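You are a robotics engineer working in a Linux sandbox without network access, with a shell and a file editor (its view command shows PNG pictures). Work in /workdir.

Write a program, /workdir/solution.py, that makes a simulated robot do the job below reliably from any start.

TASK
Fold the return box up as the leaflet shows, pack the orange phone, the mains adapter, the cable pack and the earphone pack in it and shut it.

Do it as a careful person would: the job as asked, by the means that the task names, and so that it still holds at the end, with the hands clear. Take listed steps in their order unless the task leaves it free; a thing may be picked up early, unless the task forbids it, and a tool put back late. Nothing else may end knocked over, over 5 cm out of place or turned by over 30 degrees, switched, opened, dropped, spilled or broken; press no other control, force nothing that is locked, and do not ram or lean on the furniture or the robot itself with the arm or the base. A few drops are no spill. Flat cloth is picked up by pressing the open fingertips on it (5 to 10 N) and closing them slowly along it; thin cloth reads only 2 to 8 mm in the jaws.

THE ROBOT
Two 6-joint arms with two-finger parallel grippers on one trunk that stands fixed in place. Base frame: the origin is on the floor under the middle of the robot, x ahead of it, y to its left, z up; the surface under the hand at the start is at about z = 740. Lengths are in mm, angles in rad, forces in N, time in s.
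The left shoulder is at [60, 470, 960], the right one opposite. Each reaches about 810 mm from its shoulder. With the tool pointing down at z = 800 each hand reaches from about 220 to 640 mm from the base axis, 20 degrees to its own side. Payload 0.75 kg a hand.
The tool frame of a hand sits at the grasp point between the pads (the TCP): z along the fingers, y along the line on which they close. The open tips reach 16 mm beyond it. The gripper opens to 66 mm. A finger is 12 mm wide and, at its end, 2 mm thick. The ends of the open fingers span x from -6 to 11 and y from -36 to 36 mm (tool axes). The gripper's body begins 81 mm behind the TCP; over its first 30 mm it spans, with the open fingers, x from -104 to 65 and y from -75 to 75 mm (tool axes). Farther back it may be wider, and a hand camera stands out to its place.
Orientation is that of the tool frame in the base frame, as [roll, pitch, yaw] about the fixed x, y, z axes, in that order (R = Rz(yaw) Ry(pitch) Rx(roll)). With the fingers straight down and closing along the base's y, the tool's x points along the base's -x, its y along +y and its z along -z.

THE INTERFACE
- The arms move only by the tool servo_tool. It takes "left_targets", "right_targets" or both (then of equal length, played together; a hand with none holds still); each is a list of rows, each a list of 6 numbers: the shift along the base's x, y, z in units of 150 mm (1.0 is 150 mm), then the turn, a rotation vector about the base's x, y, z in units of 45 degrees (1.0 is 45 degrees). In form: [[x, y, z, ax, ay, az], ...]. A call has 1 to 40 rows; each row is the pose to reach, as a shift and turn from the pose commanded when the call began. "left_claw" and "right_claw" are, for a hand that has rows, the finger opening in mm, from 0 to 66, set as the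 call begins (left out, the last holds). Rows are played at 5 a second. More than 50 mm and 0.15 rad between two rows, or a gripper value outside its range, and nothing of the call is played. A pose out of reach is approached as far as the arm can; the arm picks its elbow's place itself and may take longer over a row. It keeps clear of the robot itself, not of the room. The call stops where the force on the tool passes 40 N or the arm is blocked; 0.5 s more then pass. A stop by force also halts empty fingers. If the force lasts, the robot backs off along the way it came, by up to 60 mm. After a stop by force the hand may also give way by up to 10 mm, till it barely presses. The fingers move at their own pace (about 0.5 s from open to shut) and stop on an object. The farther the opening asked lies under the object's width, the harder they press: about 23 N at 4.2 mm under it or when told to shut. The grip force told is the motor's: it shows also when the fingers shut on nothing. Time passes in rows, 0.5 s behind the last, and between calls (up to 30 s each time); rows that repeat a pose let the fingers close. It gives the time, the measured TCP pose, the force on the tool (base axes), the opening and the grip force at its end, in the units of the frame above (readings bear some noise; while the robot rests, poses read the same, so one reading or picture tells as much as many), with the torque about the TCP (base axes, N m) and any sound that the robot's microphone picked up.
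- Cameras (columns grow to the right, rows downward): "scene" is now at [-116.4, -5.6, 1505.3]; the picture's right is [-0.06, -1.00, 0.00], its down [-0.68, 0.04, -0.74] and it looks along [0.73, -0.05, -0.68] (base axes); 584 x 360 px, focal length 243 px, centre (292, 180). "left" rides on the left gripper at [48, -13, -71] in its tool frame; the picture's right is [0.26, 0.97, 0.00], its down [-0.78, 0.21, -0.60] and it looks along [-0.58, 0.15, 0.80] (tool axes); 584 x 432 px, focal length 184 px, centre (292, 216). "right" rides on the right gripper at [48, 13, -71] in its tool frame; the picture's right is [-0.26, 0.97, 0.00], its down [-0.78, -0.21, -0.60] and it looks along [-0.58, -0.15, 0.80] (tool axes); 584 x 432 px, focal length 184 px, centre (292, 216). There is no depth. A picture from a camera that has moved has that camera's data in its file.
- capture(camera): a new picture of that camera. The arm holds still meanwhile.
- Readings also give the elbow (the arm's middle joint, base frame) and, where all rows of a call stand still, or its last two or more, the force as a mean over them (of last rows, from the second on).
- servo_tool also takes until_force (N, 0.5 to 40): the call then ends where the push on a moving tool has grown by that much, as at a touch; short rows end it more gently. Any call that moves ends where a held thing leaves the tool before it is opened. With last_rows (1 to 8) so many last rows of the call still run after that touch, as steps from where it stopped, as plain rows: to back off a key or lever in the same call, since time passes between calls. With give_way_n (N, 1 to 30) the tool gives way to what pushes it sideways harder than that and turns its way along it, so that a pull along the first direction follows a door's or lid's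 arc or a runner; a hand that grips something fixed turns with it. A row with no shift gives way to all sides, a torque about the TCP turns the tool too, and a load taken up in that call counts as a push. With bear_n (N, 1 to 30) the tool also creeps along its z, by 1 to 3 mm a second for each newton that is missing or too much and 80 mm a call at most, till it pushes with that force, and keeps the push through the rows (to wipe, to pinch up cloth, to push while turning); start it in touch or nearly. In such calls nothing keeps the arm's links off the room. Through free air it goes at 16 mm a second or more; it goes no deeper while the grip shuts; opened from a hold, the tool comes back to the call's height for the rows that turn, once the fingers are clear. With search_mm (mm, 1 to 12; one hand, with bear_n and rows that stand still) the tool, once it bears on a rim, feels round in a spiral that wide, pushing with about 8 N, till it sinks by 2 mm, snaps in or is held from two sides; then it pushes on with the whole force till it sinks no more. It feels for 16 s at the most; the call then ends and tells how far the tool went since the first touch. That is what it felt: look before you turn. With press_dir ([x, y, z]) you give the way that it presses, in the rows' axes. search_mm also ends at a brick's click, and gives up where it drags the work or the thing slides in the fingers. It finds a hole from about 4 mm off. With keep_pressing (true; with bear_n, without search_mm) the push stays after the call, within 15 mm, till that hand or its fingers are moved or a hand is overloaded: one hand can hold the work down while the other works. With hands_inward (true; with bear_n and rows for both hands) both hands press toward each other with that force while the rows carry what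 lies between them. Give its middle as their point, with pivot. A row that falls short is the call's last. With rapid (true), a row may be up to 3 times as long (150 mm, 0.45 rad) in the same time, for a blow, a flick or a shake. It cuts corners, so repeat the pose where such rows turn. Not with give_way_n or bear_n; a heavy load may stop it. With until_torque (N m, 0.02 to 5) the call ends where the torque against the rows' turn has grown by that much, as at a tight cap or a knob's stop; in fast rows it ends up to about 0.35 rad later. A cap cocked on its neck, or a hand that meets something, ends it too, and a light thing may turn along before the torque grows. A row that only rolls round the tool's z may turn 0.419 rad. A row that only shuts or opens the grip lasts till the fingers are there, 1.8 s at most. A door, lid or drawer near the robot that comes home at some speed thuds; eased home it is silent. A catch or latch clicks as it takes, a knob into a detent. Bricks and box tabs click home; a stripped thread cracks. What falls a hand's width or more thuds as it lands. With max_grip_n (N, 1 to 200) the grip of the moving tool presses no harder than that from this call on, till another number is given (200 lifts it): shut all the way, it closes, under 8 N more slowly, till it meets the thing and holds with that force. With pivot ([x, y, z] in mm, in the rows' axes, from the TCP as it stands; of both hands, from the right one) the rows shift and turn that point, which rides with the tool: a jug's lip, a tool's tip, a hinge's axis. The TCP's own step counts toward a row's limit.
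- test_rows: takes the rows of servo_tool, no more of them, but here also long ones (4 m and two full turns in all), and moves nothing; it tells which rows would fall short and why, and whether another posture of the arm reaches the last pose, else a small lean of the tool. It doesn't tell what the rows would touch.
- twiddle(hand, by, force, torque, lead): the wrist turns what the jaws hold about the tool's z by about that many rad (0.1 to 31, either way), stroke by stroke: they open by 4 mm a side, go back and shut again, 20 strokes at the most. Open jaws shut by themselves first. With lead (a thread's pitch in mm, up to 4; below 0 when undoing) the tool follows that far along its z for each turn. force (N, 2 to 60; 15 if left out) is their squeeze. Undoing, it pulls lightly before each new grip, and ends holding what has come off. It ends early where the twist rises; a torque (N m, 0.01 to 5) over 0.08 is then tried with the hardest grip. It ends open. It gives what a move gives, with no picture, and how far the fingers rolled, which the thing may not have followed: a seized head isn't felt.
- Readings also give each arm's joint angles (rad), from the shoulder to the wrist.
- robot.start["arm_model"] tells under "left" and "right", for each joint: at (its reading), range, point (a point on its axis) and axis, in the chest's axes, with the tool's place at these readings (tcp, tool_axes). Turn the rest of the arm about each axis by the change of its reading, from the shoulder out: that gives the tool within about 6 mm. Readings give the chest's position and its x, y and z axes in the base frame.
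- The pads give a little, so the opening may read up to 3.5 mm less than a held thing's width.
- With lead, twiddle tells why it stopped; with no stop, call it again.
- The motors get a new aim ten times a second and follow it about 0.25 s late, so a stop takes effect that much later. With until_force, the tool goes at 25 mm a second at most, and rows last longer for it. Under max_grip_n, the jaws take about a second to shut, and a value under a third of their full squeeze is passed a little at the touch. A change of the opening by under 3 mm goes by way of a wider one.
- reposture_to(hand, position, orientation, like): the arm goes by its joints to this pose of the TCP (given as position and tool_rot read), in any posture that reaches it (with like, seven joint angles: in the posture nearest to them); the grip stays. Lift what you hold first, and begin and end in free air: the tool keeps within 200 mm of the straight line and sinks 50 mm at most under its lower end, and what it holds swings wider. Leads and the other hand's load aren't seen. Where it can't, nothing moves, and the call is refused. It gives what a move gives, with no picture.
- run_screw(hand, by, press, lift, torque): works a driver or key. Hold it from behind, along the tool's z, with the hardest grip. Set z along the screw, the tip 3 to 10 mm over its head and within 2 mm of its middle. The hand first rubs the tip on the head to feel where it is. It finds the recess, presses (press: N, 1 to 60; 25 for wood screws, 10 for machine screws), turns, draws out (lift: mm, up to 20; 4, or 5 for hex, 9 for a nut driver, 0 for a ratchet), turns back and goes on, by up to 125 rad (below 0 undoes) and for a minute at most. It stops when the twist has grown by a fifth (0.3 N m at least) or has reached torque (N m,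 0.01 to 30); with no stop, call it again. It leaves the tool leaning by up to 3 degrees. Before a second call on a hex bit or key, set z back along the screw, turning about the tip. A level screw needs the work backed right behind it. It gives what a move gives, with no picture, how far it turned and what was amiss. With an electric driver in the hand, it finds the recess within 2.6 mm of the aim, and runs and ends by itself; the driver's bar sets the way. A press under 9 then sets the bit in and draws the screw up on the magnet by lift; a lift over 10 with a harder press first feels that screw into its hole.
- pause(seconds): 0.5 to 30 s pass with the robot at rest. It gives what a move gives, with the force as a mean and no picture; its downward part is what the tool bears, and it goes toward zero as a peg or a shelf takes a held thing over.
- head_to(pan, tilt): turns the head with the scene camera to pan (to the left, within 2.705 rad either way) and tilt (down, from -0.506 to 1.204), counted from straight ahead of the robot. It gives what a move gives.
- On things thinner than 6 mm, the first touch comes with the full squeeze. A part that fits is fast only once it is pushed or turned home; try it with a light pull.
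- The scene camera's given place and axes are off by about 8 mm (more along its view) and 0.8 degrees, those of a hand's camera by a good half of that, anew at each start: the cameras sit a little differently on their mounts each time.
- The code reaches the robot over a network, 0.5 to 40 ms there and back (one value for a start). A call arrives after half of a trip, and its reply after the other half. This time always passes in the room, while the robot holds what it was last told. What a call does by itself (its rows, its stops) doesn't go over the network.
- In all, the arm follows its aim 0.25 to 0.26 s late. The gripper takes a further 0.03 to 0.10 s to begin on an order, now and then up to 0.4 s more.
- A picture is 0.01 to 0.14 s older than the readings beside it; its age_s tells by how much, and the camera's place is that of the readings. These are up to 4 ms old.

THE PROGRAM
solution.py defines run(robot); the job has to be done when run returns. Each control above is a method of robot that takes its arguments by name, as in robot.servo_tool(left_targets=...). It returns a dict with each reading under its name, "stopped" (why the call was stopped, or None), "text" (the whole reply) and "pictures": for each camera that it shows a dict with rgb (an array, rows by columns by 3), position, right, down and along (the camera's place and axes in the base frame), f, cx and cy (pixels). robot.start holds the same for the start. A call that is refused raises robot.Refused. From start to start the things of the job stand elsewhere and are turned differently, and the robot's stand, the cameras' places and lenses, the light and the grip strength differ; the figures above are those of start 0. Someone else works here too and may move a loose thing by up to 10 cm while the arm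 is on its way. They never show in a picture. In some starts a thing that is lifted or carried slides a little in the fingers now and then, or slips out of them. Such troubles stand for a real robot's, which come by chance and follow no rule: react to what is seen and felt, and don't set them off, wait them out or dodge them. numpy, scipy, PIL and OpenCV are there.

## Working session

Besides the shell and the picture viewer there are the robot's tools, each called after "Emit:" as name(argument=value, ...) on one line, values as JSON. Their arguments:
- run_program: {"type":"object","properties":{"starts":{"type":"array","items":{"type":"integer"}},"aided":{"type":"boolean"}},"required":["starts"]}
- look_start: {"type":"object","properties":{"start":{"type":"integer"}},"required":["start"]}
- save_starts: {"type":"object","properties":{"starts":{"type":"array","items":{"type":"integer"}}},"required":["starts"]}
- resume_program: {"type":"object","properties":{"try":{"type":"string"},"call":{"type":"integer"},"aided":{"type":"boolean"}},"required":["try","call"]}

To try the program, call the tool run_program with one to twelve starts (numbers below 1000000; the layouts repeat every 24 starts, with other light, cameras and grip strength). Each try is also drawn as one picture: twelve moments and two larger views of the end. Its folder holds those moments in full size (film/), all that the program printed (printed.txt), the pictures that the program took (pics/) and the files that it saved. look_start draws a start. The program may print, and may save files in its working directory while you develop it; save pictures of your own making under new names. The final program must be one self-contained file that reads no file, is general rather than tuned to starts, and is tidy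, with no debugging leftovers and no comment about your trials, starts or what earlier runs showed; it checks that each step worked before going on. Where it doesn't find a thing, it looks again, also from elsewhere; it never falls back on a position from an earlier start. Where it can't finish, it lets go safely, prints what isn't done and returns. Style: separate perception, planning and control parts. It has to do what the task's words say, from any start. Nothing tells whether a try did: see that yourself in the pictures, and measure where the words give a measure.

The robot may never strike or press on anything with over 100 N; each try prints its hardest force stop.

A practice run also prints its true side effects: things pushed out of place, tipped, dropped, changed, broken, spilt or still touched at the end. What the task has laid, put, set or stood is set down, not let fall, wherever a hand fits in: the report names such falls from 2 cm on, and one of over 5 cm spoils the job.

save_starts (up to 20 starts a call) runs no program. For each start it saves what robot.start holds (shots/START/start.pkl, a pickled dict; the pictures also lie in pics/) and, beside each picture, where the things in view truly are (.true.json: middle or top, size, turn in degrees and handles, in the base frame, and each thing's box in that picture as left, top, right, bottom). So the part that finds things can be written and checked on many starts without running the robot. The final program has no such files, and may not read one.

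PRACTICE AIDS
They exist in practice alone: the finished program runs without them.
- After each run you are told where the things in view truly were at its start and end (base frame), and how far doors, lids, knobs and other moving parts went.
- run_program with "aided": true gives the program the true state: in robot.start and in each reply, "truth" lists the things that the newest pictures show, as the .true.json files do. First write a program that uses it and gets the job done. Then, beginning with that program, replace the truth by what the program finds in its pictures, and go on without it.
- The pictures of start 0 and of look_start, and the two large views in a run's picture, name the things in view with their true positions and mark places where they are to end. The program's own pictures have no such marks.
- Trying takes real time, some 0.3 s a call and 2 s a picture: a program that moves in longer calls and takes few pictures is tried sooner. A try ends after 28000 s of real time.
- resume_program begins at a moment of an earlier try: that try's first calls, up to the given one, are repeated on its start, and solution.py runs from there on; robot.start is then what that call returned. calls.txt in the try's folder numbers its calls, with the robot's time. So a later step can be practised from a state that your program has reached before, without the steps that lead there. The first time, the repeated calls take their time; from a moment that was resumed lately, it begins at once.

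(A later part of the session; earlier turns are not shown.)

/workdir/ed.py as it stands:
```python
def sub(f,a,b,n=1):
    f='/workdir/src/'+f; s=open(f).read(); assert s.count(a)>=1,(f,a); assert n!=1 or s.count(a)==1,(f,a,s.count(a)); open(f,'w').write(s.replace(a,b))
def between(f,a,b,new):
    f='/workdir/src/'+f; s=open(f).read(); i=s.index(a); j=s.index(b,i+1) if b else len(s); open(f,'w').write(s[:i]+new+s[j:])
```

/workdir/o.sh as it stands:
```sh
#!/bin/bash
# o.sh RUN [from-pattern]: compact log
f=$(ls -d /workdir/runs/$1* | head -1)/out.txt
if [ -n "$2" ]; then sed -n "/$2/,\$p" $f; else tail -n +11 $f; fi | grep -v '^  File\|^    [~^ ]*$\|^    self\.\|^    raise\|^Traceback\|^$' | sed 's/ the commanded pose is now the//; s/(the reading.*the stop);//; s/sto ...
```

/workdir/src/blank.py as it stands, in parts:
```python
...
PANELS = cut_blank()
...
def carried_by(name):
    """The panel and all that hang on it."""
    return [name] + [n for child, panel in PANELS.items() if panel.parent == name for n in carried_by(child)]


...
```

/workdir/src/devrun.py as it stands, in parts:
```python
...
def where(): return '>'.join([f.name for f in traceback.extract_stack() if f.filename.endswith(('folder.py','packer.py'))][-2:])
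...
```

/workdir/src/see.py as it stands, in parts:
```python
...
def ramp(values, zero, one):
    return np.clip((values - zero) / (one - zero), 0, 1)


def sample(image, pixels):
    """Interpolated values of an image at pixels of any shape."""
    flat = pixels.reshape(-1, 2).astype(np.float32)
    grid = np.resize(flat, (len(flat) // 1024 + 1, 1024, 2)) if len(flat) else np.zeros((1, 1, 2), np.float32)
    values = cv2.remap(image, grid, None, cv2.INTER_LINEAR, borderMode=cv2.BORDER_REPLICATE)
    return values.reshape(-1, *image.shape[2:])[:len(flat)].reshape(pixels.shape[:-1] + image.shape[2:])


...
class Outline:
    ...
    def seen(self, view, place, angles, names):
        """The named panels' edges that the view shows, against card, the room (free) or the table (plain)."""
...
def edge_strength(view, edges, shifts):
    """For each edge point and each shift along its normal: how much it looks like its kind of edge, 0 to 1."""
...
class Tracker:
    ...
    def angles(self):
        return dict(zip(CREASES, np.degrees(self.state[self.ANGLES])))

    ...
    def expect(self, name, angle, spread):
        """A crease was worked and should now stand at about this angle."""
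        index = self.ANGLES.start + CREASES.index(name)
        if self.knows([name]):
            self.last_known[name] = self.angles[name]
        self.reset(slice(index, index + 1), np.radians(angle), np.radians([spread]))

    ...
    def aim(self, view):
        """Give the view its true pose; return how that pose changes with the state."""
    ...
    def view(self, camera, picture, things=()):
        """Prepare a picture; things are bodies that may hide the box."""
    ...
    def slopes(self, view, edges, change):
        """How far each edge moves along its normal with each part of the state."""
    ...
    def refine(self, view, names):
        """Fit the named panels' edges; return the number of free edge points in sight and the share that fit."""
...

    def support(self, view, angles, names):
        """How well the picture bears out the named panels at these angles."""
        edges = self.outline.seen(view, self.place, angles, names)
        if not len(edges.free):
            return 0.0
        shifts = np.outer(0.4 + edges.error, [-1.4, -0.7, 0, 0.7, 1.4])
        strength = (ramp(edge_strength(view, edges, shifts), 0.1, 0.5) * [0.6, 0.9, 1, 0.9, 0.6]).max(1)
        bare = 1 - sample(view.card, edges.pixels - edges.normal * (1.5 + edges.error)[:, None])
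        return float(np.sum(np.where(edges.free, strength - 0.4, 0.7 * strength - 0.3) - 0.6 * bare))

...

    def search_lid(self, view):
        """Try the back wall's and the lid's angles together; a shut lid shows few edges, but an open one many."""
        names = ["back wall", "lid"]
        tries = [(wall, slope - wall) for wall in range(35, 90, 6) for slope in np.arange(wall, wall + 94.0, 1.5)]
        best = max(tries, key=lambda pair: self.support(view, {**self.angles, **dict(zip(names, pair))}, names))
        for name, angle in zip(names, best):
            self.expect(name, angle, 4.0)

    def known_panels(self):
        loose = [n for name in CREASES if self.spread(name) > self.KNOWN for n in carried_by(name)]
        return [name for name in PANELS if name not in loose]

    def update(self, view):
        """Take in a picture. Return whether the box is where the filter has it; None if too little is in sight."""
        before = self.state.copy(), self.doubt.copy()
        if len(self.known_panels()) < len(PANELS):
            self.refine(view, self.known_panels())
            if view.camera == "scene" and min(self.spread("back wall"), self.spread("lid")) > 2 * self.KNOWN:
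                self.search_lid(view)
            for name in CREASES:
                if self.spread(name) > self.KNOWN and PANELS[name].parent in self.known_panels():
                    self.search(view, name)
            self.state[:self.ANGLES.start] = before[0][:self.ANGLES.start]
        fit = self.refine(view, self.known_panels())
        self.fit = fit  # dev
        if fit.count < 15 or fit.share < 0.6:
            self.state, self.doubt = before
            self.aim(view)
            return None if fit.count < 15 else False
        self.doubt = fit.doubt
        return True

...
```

```bash
cd /workdir && python - <<'E'
from ed import *
between('see.py','    def support(self','    def search_lid','''    def support(self, view, angles, names, sways):
        """How well the picture bears out the named panels at these angles, with the state off by the best of sways."""
        edges = self.outline.seen(view, self.place, angles, names)
        if not len(edges.free):
            return 0.0
        moves = self.slopes(view, edges, self.aim(view)) @ sways.T
        shifts = moves[..., None] + np.outer(0.4 + edges.error, [-1.4, -0.7, 0, 0.7, 1.4])[:, None]
        strength = edge_strength(view, edges, shifts.reshape(len(moves), -1)).reshape(shifts.shape)
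        strength = (ramp(strength, 0.1, 0.5) * [0.6, 0.9, 1, 0.9, 0.6]).max(2)
        within = edges.pixels[:, None] + edges.normal[:, None] * (moves - 1.5 - edges.error[:, None])[..., None]
        scores = np.where(edges.free[:, None], strength - 0.4, 0.7 * strength - 0.3) - 0.6 * (1 - sample(view.card, within))
        return float(scores.sum(0).max())

    def sways(self, doubt, count=120):
        """Errors that the box's and the camera's poses may well have."""
        poses = slice(0, self.ANGLES.start)
        sways = np.zeros((count, len(self.state)))
        sways[1:, poses] = np.random.default_rng(0).normal(size=(count - 1, poses.stop)) @ np.linalg.cholesky(doubt[poses, poses]).T
        return sways

    def search(self, view, name, sways):
        """Try all angles that a crease may have, and take the best one if it stands out."""
        angle, spread = self.angles[name], self.spread(name)
        names = [n for n in carried_by(name) if n == name or self.spread(n) < self.KNOWN]
        step = np.degrees(2.0 / max(PANELS[n].length for n in names))
        tries = np.arange(max(-35.0 if "ear" in name.split() else -1.0, angle - 3 * spread), min(170.0, angle + 3 * spread), step)
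        scores = np.array([self.support(view, {**self.angles, name: a}, names, sways) for a in tries])
        scores -= 0.8 * ((tries - angle) / spread) ** 2
        best = scores.argmax()
        rivals = np.r_[scores[np.abs(tries - tries[best]) > 13], -1.0]
        self.note = (name, tries[best], scores[best], rivals.max())  # dev
        if scores[best] > 2.5 and scores[best] > rivals.max() + 2.0:
            self.expect(name, tries[best], 4.0)

''')
sub('see.py','''{**self.angles, **dict(zip(names, pair))}, names))''','''{**self.angles, **dict(zip(names, pair))}, names, sways))''')
sub('see.py','''        names = ["back wall", "lid"]
''','''        names, sways = ["back wall", "lid"], self.sways(self.doubt, 1)
''')
sub('see.py','''            self.refine(view, self.known_panels())
''','''            sways = self.sways(self.refine(view, self.known_panels()).doubt)
''')
sub('see.py','self.search(view, name)','self.search(view, name, sways)')
E
python ts.py 074,075,078
```

```text
looks 178 s each 0.41913151874970855
fold_edge FFE 12 unk 7 075_9@176:-11 078_105@185:-11 078_111@136:-10 | bad 0
fold_edge NBE 12 unk 1 074_14@85:-33 | bad 0
fold_edge NFE 14 unk 13 074_0@98:-28 074_14@85:-33 074_14@125:-33 | bad 0
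fold_front IW 7 unk 5 074_0@368:72 075_0@403:3 078_105@441:64 | bad 0
lift_edge fw 19 unk 4 078_112@465:16 078_112@491:16 078_112@514:16 | bad 0
lift_edge NFE 4 unk 4 074_14@103:-33 074_14@118:-33 075_14@123:-12 | bad 0
swing_ear NBE 12 unk 1 074_14@176:4 | bad 0
swing_ear NFE 12 unk 1 074_14@145:-33 | bad 0
tuck_flap lid 4 unk 0 | bad 2 078_115@809:68>60 078_115@896:60>91
```

```bash
cd /workdir && python rp.py 078_start112 465 469 491 514 | grep -v FW.:
```

```text
465 True 69 0.93 ('far wing', np.float64(-1.0), np.float64(-0.45292855385236447), np.float64(-1.0)) [411 122 179.1] FW90? WT81? IW98? NS89 NFE90? NBE88 nw101 FS89 FFE90? FBE90 fw16
469 True 107 0.97 ('far wing', np.float64(12.80621193086321), np.float64(8.582503065065003), np.float64(1.5038859188509)) [411 123 179.1] FW90? WT81? IW98? NS89 NFE90? NBE88 nw101 FS89 FFE90? FBE90 fw16
491 True 51 0.96 ('far wing', np.float64(1.761242386172642), np.float64(1.995802831750917), np.float64(-1.0)) [415 122 179.3] FW90? WT81? IW98? NS89 NFE90? NBE88 nw101 FS89 FFE90? FBE90 fw16
514 True 55 0.95 ('far wing', np.float64(1.761242386172642), np.float64(1.216475898830324), np.float64(-1.0)) [415 120 179.5] FW90? WT81? IW98? NS89 NFE90? NBE88 nw101 FS89 FFE90? FBE90 fw16
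```

View /workdir/v/a.png

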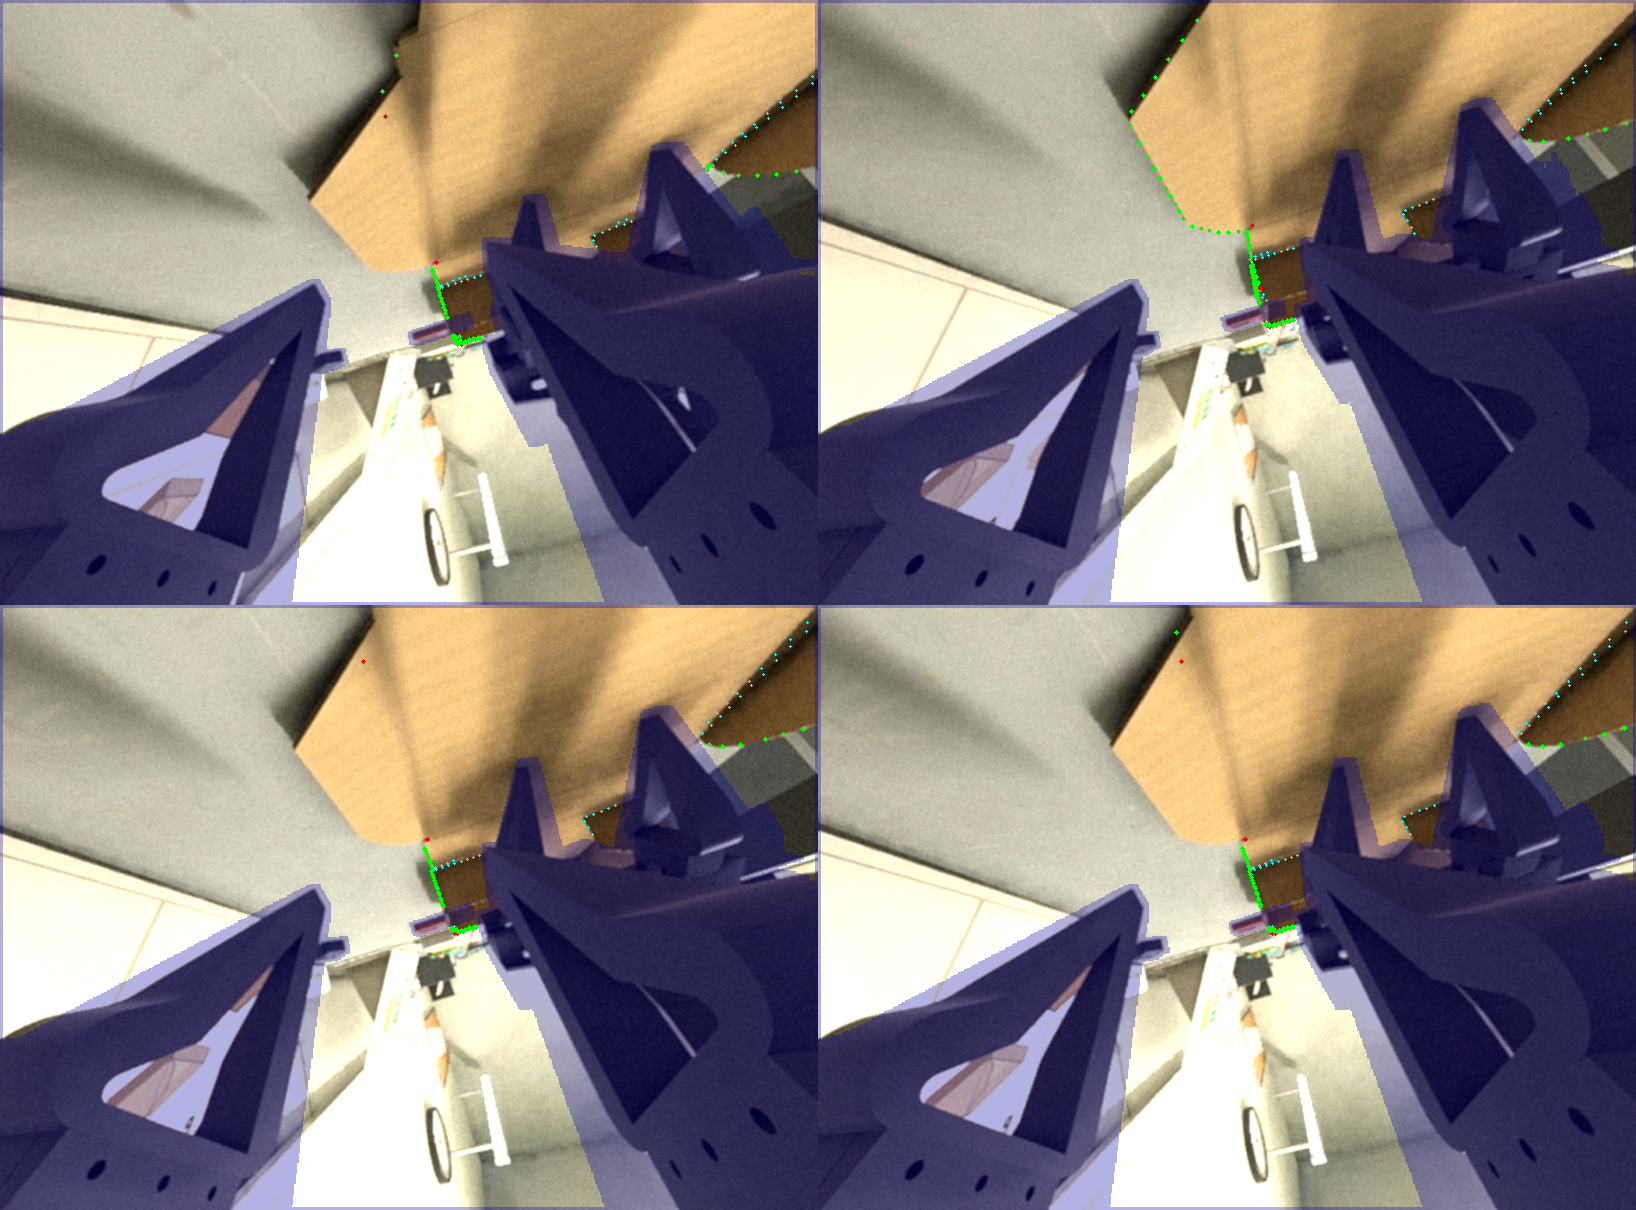

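```bash
cd /workdir && python - <<'E'
from ed import *
sub('see.py','sways = self.sways(self.refine(view, self.known_panels()).doubt)','sways = self.sways(2 * self.refine(view, self.known_panels()).doubt + 0.1 * self.doubt)')
sub('see.py','count=120','count=160')
E
python ts.py 074,075,078; python ts.py 074,075,078 s
```

```text
looks 178 s each 0.4836038739493724
fold_edge FFE 12 unk 7 075_9@176:-11 078_105@185:-11 078_111@136:-10 | bad 0
fold_edge NBE 12 unk 1 074_14@85:-33 | bad 0
fold_edge NFE 14 unk 13 074_0@98:-28 074_14@85:-33 074_14@125:-33 | bad 0
fold_front IW 7 unk 3 074_0@368:72 078_105@441:64 078_111@423:64 | bad 1 075_0@403:3>41
lift_edge FS 17 unk 1 074_9@151:15 | bad 0
lift_edge NFE 4 unk 4 074_14@103:-33 074_14@118:-33 075_14@123:-12 | bad 0
swing_ear NBE 12 unk 1 074_14@176:4 | bad 1 075_9@209:90>98
swing_ear NFE 12 unk 1 074_14@145:-33 | bad 0
tuck_flap lid 4 unk 0 | bad 2 078_115@809:68>60 078_115@896:60>91
looks 64 s each 0.7348970845341682
 BW 6 unk 1 078_115@789:51 | bad 0
 fw 11 unk 11 078_112@477:16 078_112@499:16 078_112@522:16 | bad 0
 FW 21 unk 2 075_9@411:54 078_105@427:53 | bad 2 075_9@370:54>68 078_120@568:86>53
 IW 18 unk 6 074_0@354:72 075_0@391:3 075_9@370:10 | bad 2 075_0@411:3>42 078_120@568:106>71
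 lid 4 unk 1 078_115@789:44 | bad 1 078_115@833:46>37
 NBE 3 unk 0 | bad 2 074_14@160:4>91 074_14@184:4>91
```

```bash
cd /workdir && ./o.sh 078_start115 "crease the flap" | head -70
```

```text
- crease the flap @547
  560r 44/0.98 e6,-1,-0.4 lift_edge
  578r 42/0.98 e7,-2,-0.9 flap9:10 lift_edge
  596r 40/0.97 e7,-1,-0.9 flap51:52 lift_edge
  604r 36/0.97 e7,-0,-0.7 flap70:69 fold_edge
  609s 353/0.87 e5,-0,-0.1 fw101?:105 
== crease_lid call 609 clock 886 [399 130 179.7] FW90? WT81 IW98 flap70 NS89 NFE90? NBE89 nw101 FS89 FFE90? FBE91? fw101?
- slide the box @609
  612l 82/0.85 e5,-2,-0.3 grip_wall
  619s 348/0.88 e6,0,-0.0 
- raise the back wall @619
  622l 83/0.82 e5,-1,-0.1 grip_wall
  627r 97/0.90 e6,1,-0.3 IW99:96 lift_by_flap
  638r 36/0.97 e6,1,-0.2 BW-0?:19~9 flap64:69 lift_by_flap
  657s 363/0.86 e6,-1,-0.2 BW44:40 lid7:12 
== raise_back call 657 clock 964 [377 3 180.7] FW90 WT81 IW98 BW44 lid7 flap64 NS89? NFE90? NBE89? nw101 FS89? FFE90? FBE91? fw100
- slide the box @657
  660l 72/0.83 e5,-1,-0.2 grip_wall
  667s 307/0.97 e5,-3,0.5 
- pack the earphone pack @667
  669r 146/0.87 e6,1,0.2 pick
    item earph r [363, -376, 749] t0 e3,-2,-0 [1.22]
  671r 126/0.90 e6,2,0.0 lid7:6 pick
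    item earph r [363, -376, 749] t0 e3,-2,-1 [1.22]
  676r 32/0.94 e5,1,-0.2 regauge
    held earph guess [412, 39, 815] t0 e3,-4,-0 z813 slid 0.0
  684s 304/0.97 e5,-2,0.3 BW42?:42 
- pack the cable pack @684
  686r 0/0.00 none e5,-2,0.3 pick
    item cable r [473, -373, 750] t0 e5,-1,-1 [1.22]
  688r 0/0.00 none e5,-2,0.3 pick
    item cable r [473, -373, 750] t0 e4,-0,-0 [1.18]
  693r 66/0.94 e5,-1,0.1 regauge
    held cable guess [393, -44, 814] t0 e4,-0,-1 z811 slid 0.0
  701s 304/0.96 e4,-2,0.5 
- pack the orange phone @701
  703l 22/0.95 e4,-2,0.5 pick
    item orang l [591, 261, 748] t0 e5,-3,-1 [1.22]
  705l 0/0.00 none e4,-2,0.5 pick
    item orang l [591, 261, 748] t0 e6,-2,-0 [1.15]
  710l 25/0.92 e4,-1,0.5 NBE89:86 FBE90:88 regauge
    held orang guess [341, -21, 813] t0 e5,-1,1 z810 slid 0.0
  718s 302/0.97 e6,-3,0.6 
- pack the mains adapter @718
  720l 0/0.00 none e7,-3,0.6 pick
    item mains l [424, 353, 751] t0 e7,-1,-1 [0.93]
  722l 0/0.00 none e7,-3,0.6 pick
    item mains l [424, 353, 751] t0 e5,-3,-1 [0.82]
  727l 143/0.93 e5,-1,0.2 regauge
    held mains guess [354, 61, 814] t1 e5,1,-0 z813 slid 0.0
  735s 297/0.97 e7,-4,0.6 
- slide the box @735
  738l 73/0.84 e6,-3,-0.3 grip_wall
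  745s 363/0.84 e5,0,-0.4 NBE89:82 
== pack call 745 clock 1119 [371 1 181.3] FW90? WT81 IW98? BW41 lid6 flap64 NS89? NFE90? NBE89 nw101 FS89? FFE90? FBE90? fw100
- shut the box @745
  748l 212/0.83 e6,-2,-0.7 bring_lid
  765l 63/1.00 e3,-1,-0.3 BW90:92 lid58:56 tuck_flap
  !781 STOP row 13 (left hand): the arm was blocked; measured shut>press_lid
  !! shut the box: row 13 (left hand): the arm was blocked; measured one
  789s 337/0.56 FAIL e6,-26,17.0 BW51:83~14 lid44:63~22 flap66:80~6 
- shut the box @789
  792l 203/0.79 e6,-0,-0.3 BW51?:47 lid44:47 flap66:68 fw100:112 bring_lid
  809l 63/1.00 e2,-3,-0.3 BW84:90 lid68:60 FS91?:89 FBE89:82 tuck_flap
  !825 STOP row 13 (left hand): the arm was blocked; measured shut>press_lid
  !! shut the box: row 13 (left hand): the arm was blocked; measured one
  833s 330/0.68 e4,-3,0.1 BW50?:57 lid46:37 flap60:79~3 
- shut the box @833
  836l 190/0.72 e3,-2,0.0 flap60:69 bring_lid
  852l 63/0.94 e5,-5,0.0 BW84:91 lid62:59 NS92?:89 NBE106:83 FBE106:83 tuck_flap
```

```bash
cd /workdir && python tr.py 078_start115 763 784 left BW lid flap nw fw NS FS; echo; python tr.py 078_start115 770 782 right BW lid flap | tail -4; echo 077; grep -n "shut the box" runs/077*/out.txt; ls runs/078_start115*/ runs/078_start115*/film
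```

```text
763 tuck_flap 1,-58,139 -0,-104,136 w47 F 9,-13,-2 90/58/64/89/101/89/100 b372,0
764 tuck_flap 1,-57,135 0,-104,132 w47 F -11,13,-0 90/58/64/89/101/89/100 b372,1
766 tuck_flap -8,-24,126 -8,-70,129 w47 F 13,-31,2 90/57/64/89/101/89/100 b374,0
767 tuck_flap -2,-18,122 -2,-64,125 w47 F 10,-15,1 90/54/64/89/101/89/100 b370,-1
768 tuck_flap -2,-18,122 -2,-64,125 w47 F 9,-13,-0 90/54/64/89/101/89/100 b370,-1
769 tuck_flap -2,-17,122 -2,-64,126 w47 F 8,-11,0 90/53/64/89/101/89/100 b370,-1
770 tuck_flap -2,-17,122 -2,-63,126 w47 F 6,-10,1 90/53/64/89/101/89/100 b370,-1
771 tuck_flap 6,-18,102 6,-58,96 w41 F -10,12,-0 90/61/90/89/101/89/100 b370,-1
772 tuck_flap 6,-20,102 6,-54,91 w36 F -8,9,-0 90/62/102/89/101/89/100 b370,-1
773 tuck_flap 5,-20,102 6,-50,89 w32 F -8,7,-1 88/65/112/89/101/89/100 b370,-1
774 tuck_flap 6,-19,102 6,-45,87 w30 F -8,7,0 87/66/119/89/101/89/100 b370,-0
775 tuck_flap 5,-22,97 5,-47,79 w31 F -9,7,-0 89/66/120/89/101/89/100 b370,-0
776 tuck_flap 5,-25,86 5,-47,69 w28 F -1,0,6 89/72/128/89/101/89/100 b370,0
777 tuck_flap 6,-27,79 5,-48,61 w28 F -3,2,5 89/75/127/89/101/89/100 b370,0
778 tuck_flap 5,-30,71 5,-49,53 w26 F -1,2,4 90/79/129/89/101/89/100 b370,0
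779 tuck_flap 3,-24,79 2,-61,56 w44 F 2,-2,-7 86/78/96/89/101/89/100 b369,6
780 press_lid 4,-24,127 3,-60,103 w43 F 2,-1,-7 82/62/79/89/101/89/100 b369,6
781 press_lid 30,-20,129 -12,-68,110 w66 F -6,-1,4 83/65/67/89/100/89/100 b380,2
782  29,-19,130 -12,-67,110 w66 F -5,-1,2 83/63/67/89/100/89/100 b381,3
783  23,-18,166 -16,-67,147 w66 F -12,6,-4 65/45/66/89/100/89/100 b369,26
784  24,-17,166 -16,-66,147 w66 F -11,6,-4 54/44/66/89/100/89/100 b370,26

779 tuck_flap -37,87,26 28,86,26 w66 F 3,3,4 86/78/96 b369,6
780 press_lid -37,87,26 28,86,26 w66 F 3,2,3 82/62/79 b369,6
781 press_lid -55,81,21 9,95,22 w66 F -2,-0,0 83/65/67 b380,2
782  -56,82,20 8,97,21 w66 F -1,-1,-0 83/63/67 b381,3
077
46:- shut the box @678
50:- shut the box @721
54:- shut the box @763
58:- shut the box @805
64:    self.step("shut the box", is_shut, self.folder.shut)
70:job.Unfinished: could not shut the box
runs/078_start115/:
calls.txt
crease_lid.snap
film
film.png
fold_ears.snap
fold_front.snap
fold_sides.snap
get_ready.snap
log.pkl
make_room.snap
out.txt
pack.snap
pics
place_blank.snap
printed.txt
raise_back.snap
solution.py

runs/078_start115/film:
00_0s.png
01_62s.png
02_131s.png
03_307s.png
04_477s.png
05_608s.png
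06_789s.png
07_952s.png
08_1068s.png
09_1189s.png
10_1329s.png
11_1385s.png
```

```bash
cd /workdir && python tr.py 077_start14 698 716 left BW lid flap nw fw;  python tr.py 078_start115 810 825 left BW lid flap nw fw | tail -11
```

```text
699 tuck_flap -0,-18,115 -0,-64,114 w46 F 13,-17,-1 90/59/64/100/99 b415,-5
700 tuck_flap -1,-19,115 -1,-64,115 w46 F 10,-13,-0 85/62/64/100/99 b415,-5
701 tuck_flap -1,-18,115 -1,-64,115 w46 F 6,-8,1 85/62/64/100/99 b415,-5
702 tuck_flap -1,-18,115 -1,-64,115 w46 F 5,-9,1 85/62/64/100/99 b415,-5
703 tuck_flap -1,-18,115 -1,-64,115 w46 F 6,-7,1 89/57/64/100/99 b415,-5
704 tuck_flap 2,-21,103 1,-61,97 w40 F -13,14,0 90/63/77/100/99 b415,-5
705 tuck_flap 2,-22,103 2,-56,93 w35 F -11,11,-0 90/64/95/100/99 b415,-5
706 tuck_flap 2,-23,103 2,-52,90 w32 F -11,9,-1 88/66/105/100/99 b415,-4
707 tuck_flap 2,-24,102 2,-47,89 w27 F -10,7,-1 85/70/112/100/99 b416,-4
708 tuck_flap 2,-27,96 1,-49,80 w27 F -10,7,-1 85/73/112/100/99 b416,-4
709 tuck_flap 1,-31,86 1,-52,70 w27 F -2,-1,5 86/77/112/100/99 b416,-4
710 tuck_flap 1,-34,78 1,-54,60 w27 F -2,0,5 86/81/111/100/99 b416,-4
711 tuck_flap 2,-33,73 1,-56,51 w32 F 1,-2,4 86/82/106/100/99 b416,-4
712 tuck_flap 0,-29,79 -1,-66,56 w44 F 0,-3,-7 86/80/92/100/99 b415,1
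713 press_lid 0,-29,128 -1,-66,104 w44 F 1,-1,-8 86/80/92/100/99 b415,1
714 press_lid 32,-35,103 -34,-34,103 w66 F 9,-10,1 86/80/92/100/99 b415,1
715 press_lid 30,-35,54 -36,-34,55 w66 F -2,2,6 87/92/88/100/99 b414,1
716 press_lid 31,-40,47 -35,-38,48 w66 F -4,5,7 90/93/87/100/99 b414,1
815 tuck_flap 2,-19,103 2,-59,96 w40 F -15,7,-0 84/68/83/99/99 b371,28
816 tuck_flap 2,-20,103 2,-53,93 w34 F -13,7,-2 84/68/101/99/99 b371,29
817 tuck_flap 1,-22,103 1,-49,90 w30 F -9,5,-2 84/68/111/99/99 b371,29
818 tuck_flap 1,-22,103 0,-44,89 w26 F -14,5,-3 84/68/123/99/99 b371,29
819 tuck_flap 1,-25,94 1,-46,79 w26 F 0,-2,4 86/71/127/99/99 b371,29
820 tuck_flap 2,-27,87 2,-50,68 w30 F -2,-2,4 85/75/120/99/99 b371,29
821 tuck_flap 2,-31,78 2,-51,61 w26 F -3,0,4 86/79/124/99/99 b371,29
822 tuck_flap 2,-32,74 2,-48,58 w23 F 2,1,12 87/80/135/100/99 b371,29
823 tuck_flap -2,-29,81 -3,-66,58 w44 F 1,-1,-5 86/78/92/100/99 b371,34
824 press_lid -2,-28,128 -3,-65,104 w44 F 2,-1,-7 82/62/76/100/99 b371,34
825 press_lid 26,-33,122 -16,-81,106 w66 F -1,-3,1 84/70/58/100/99 b377,29
```

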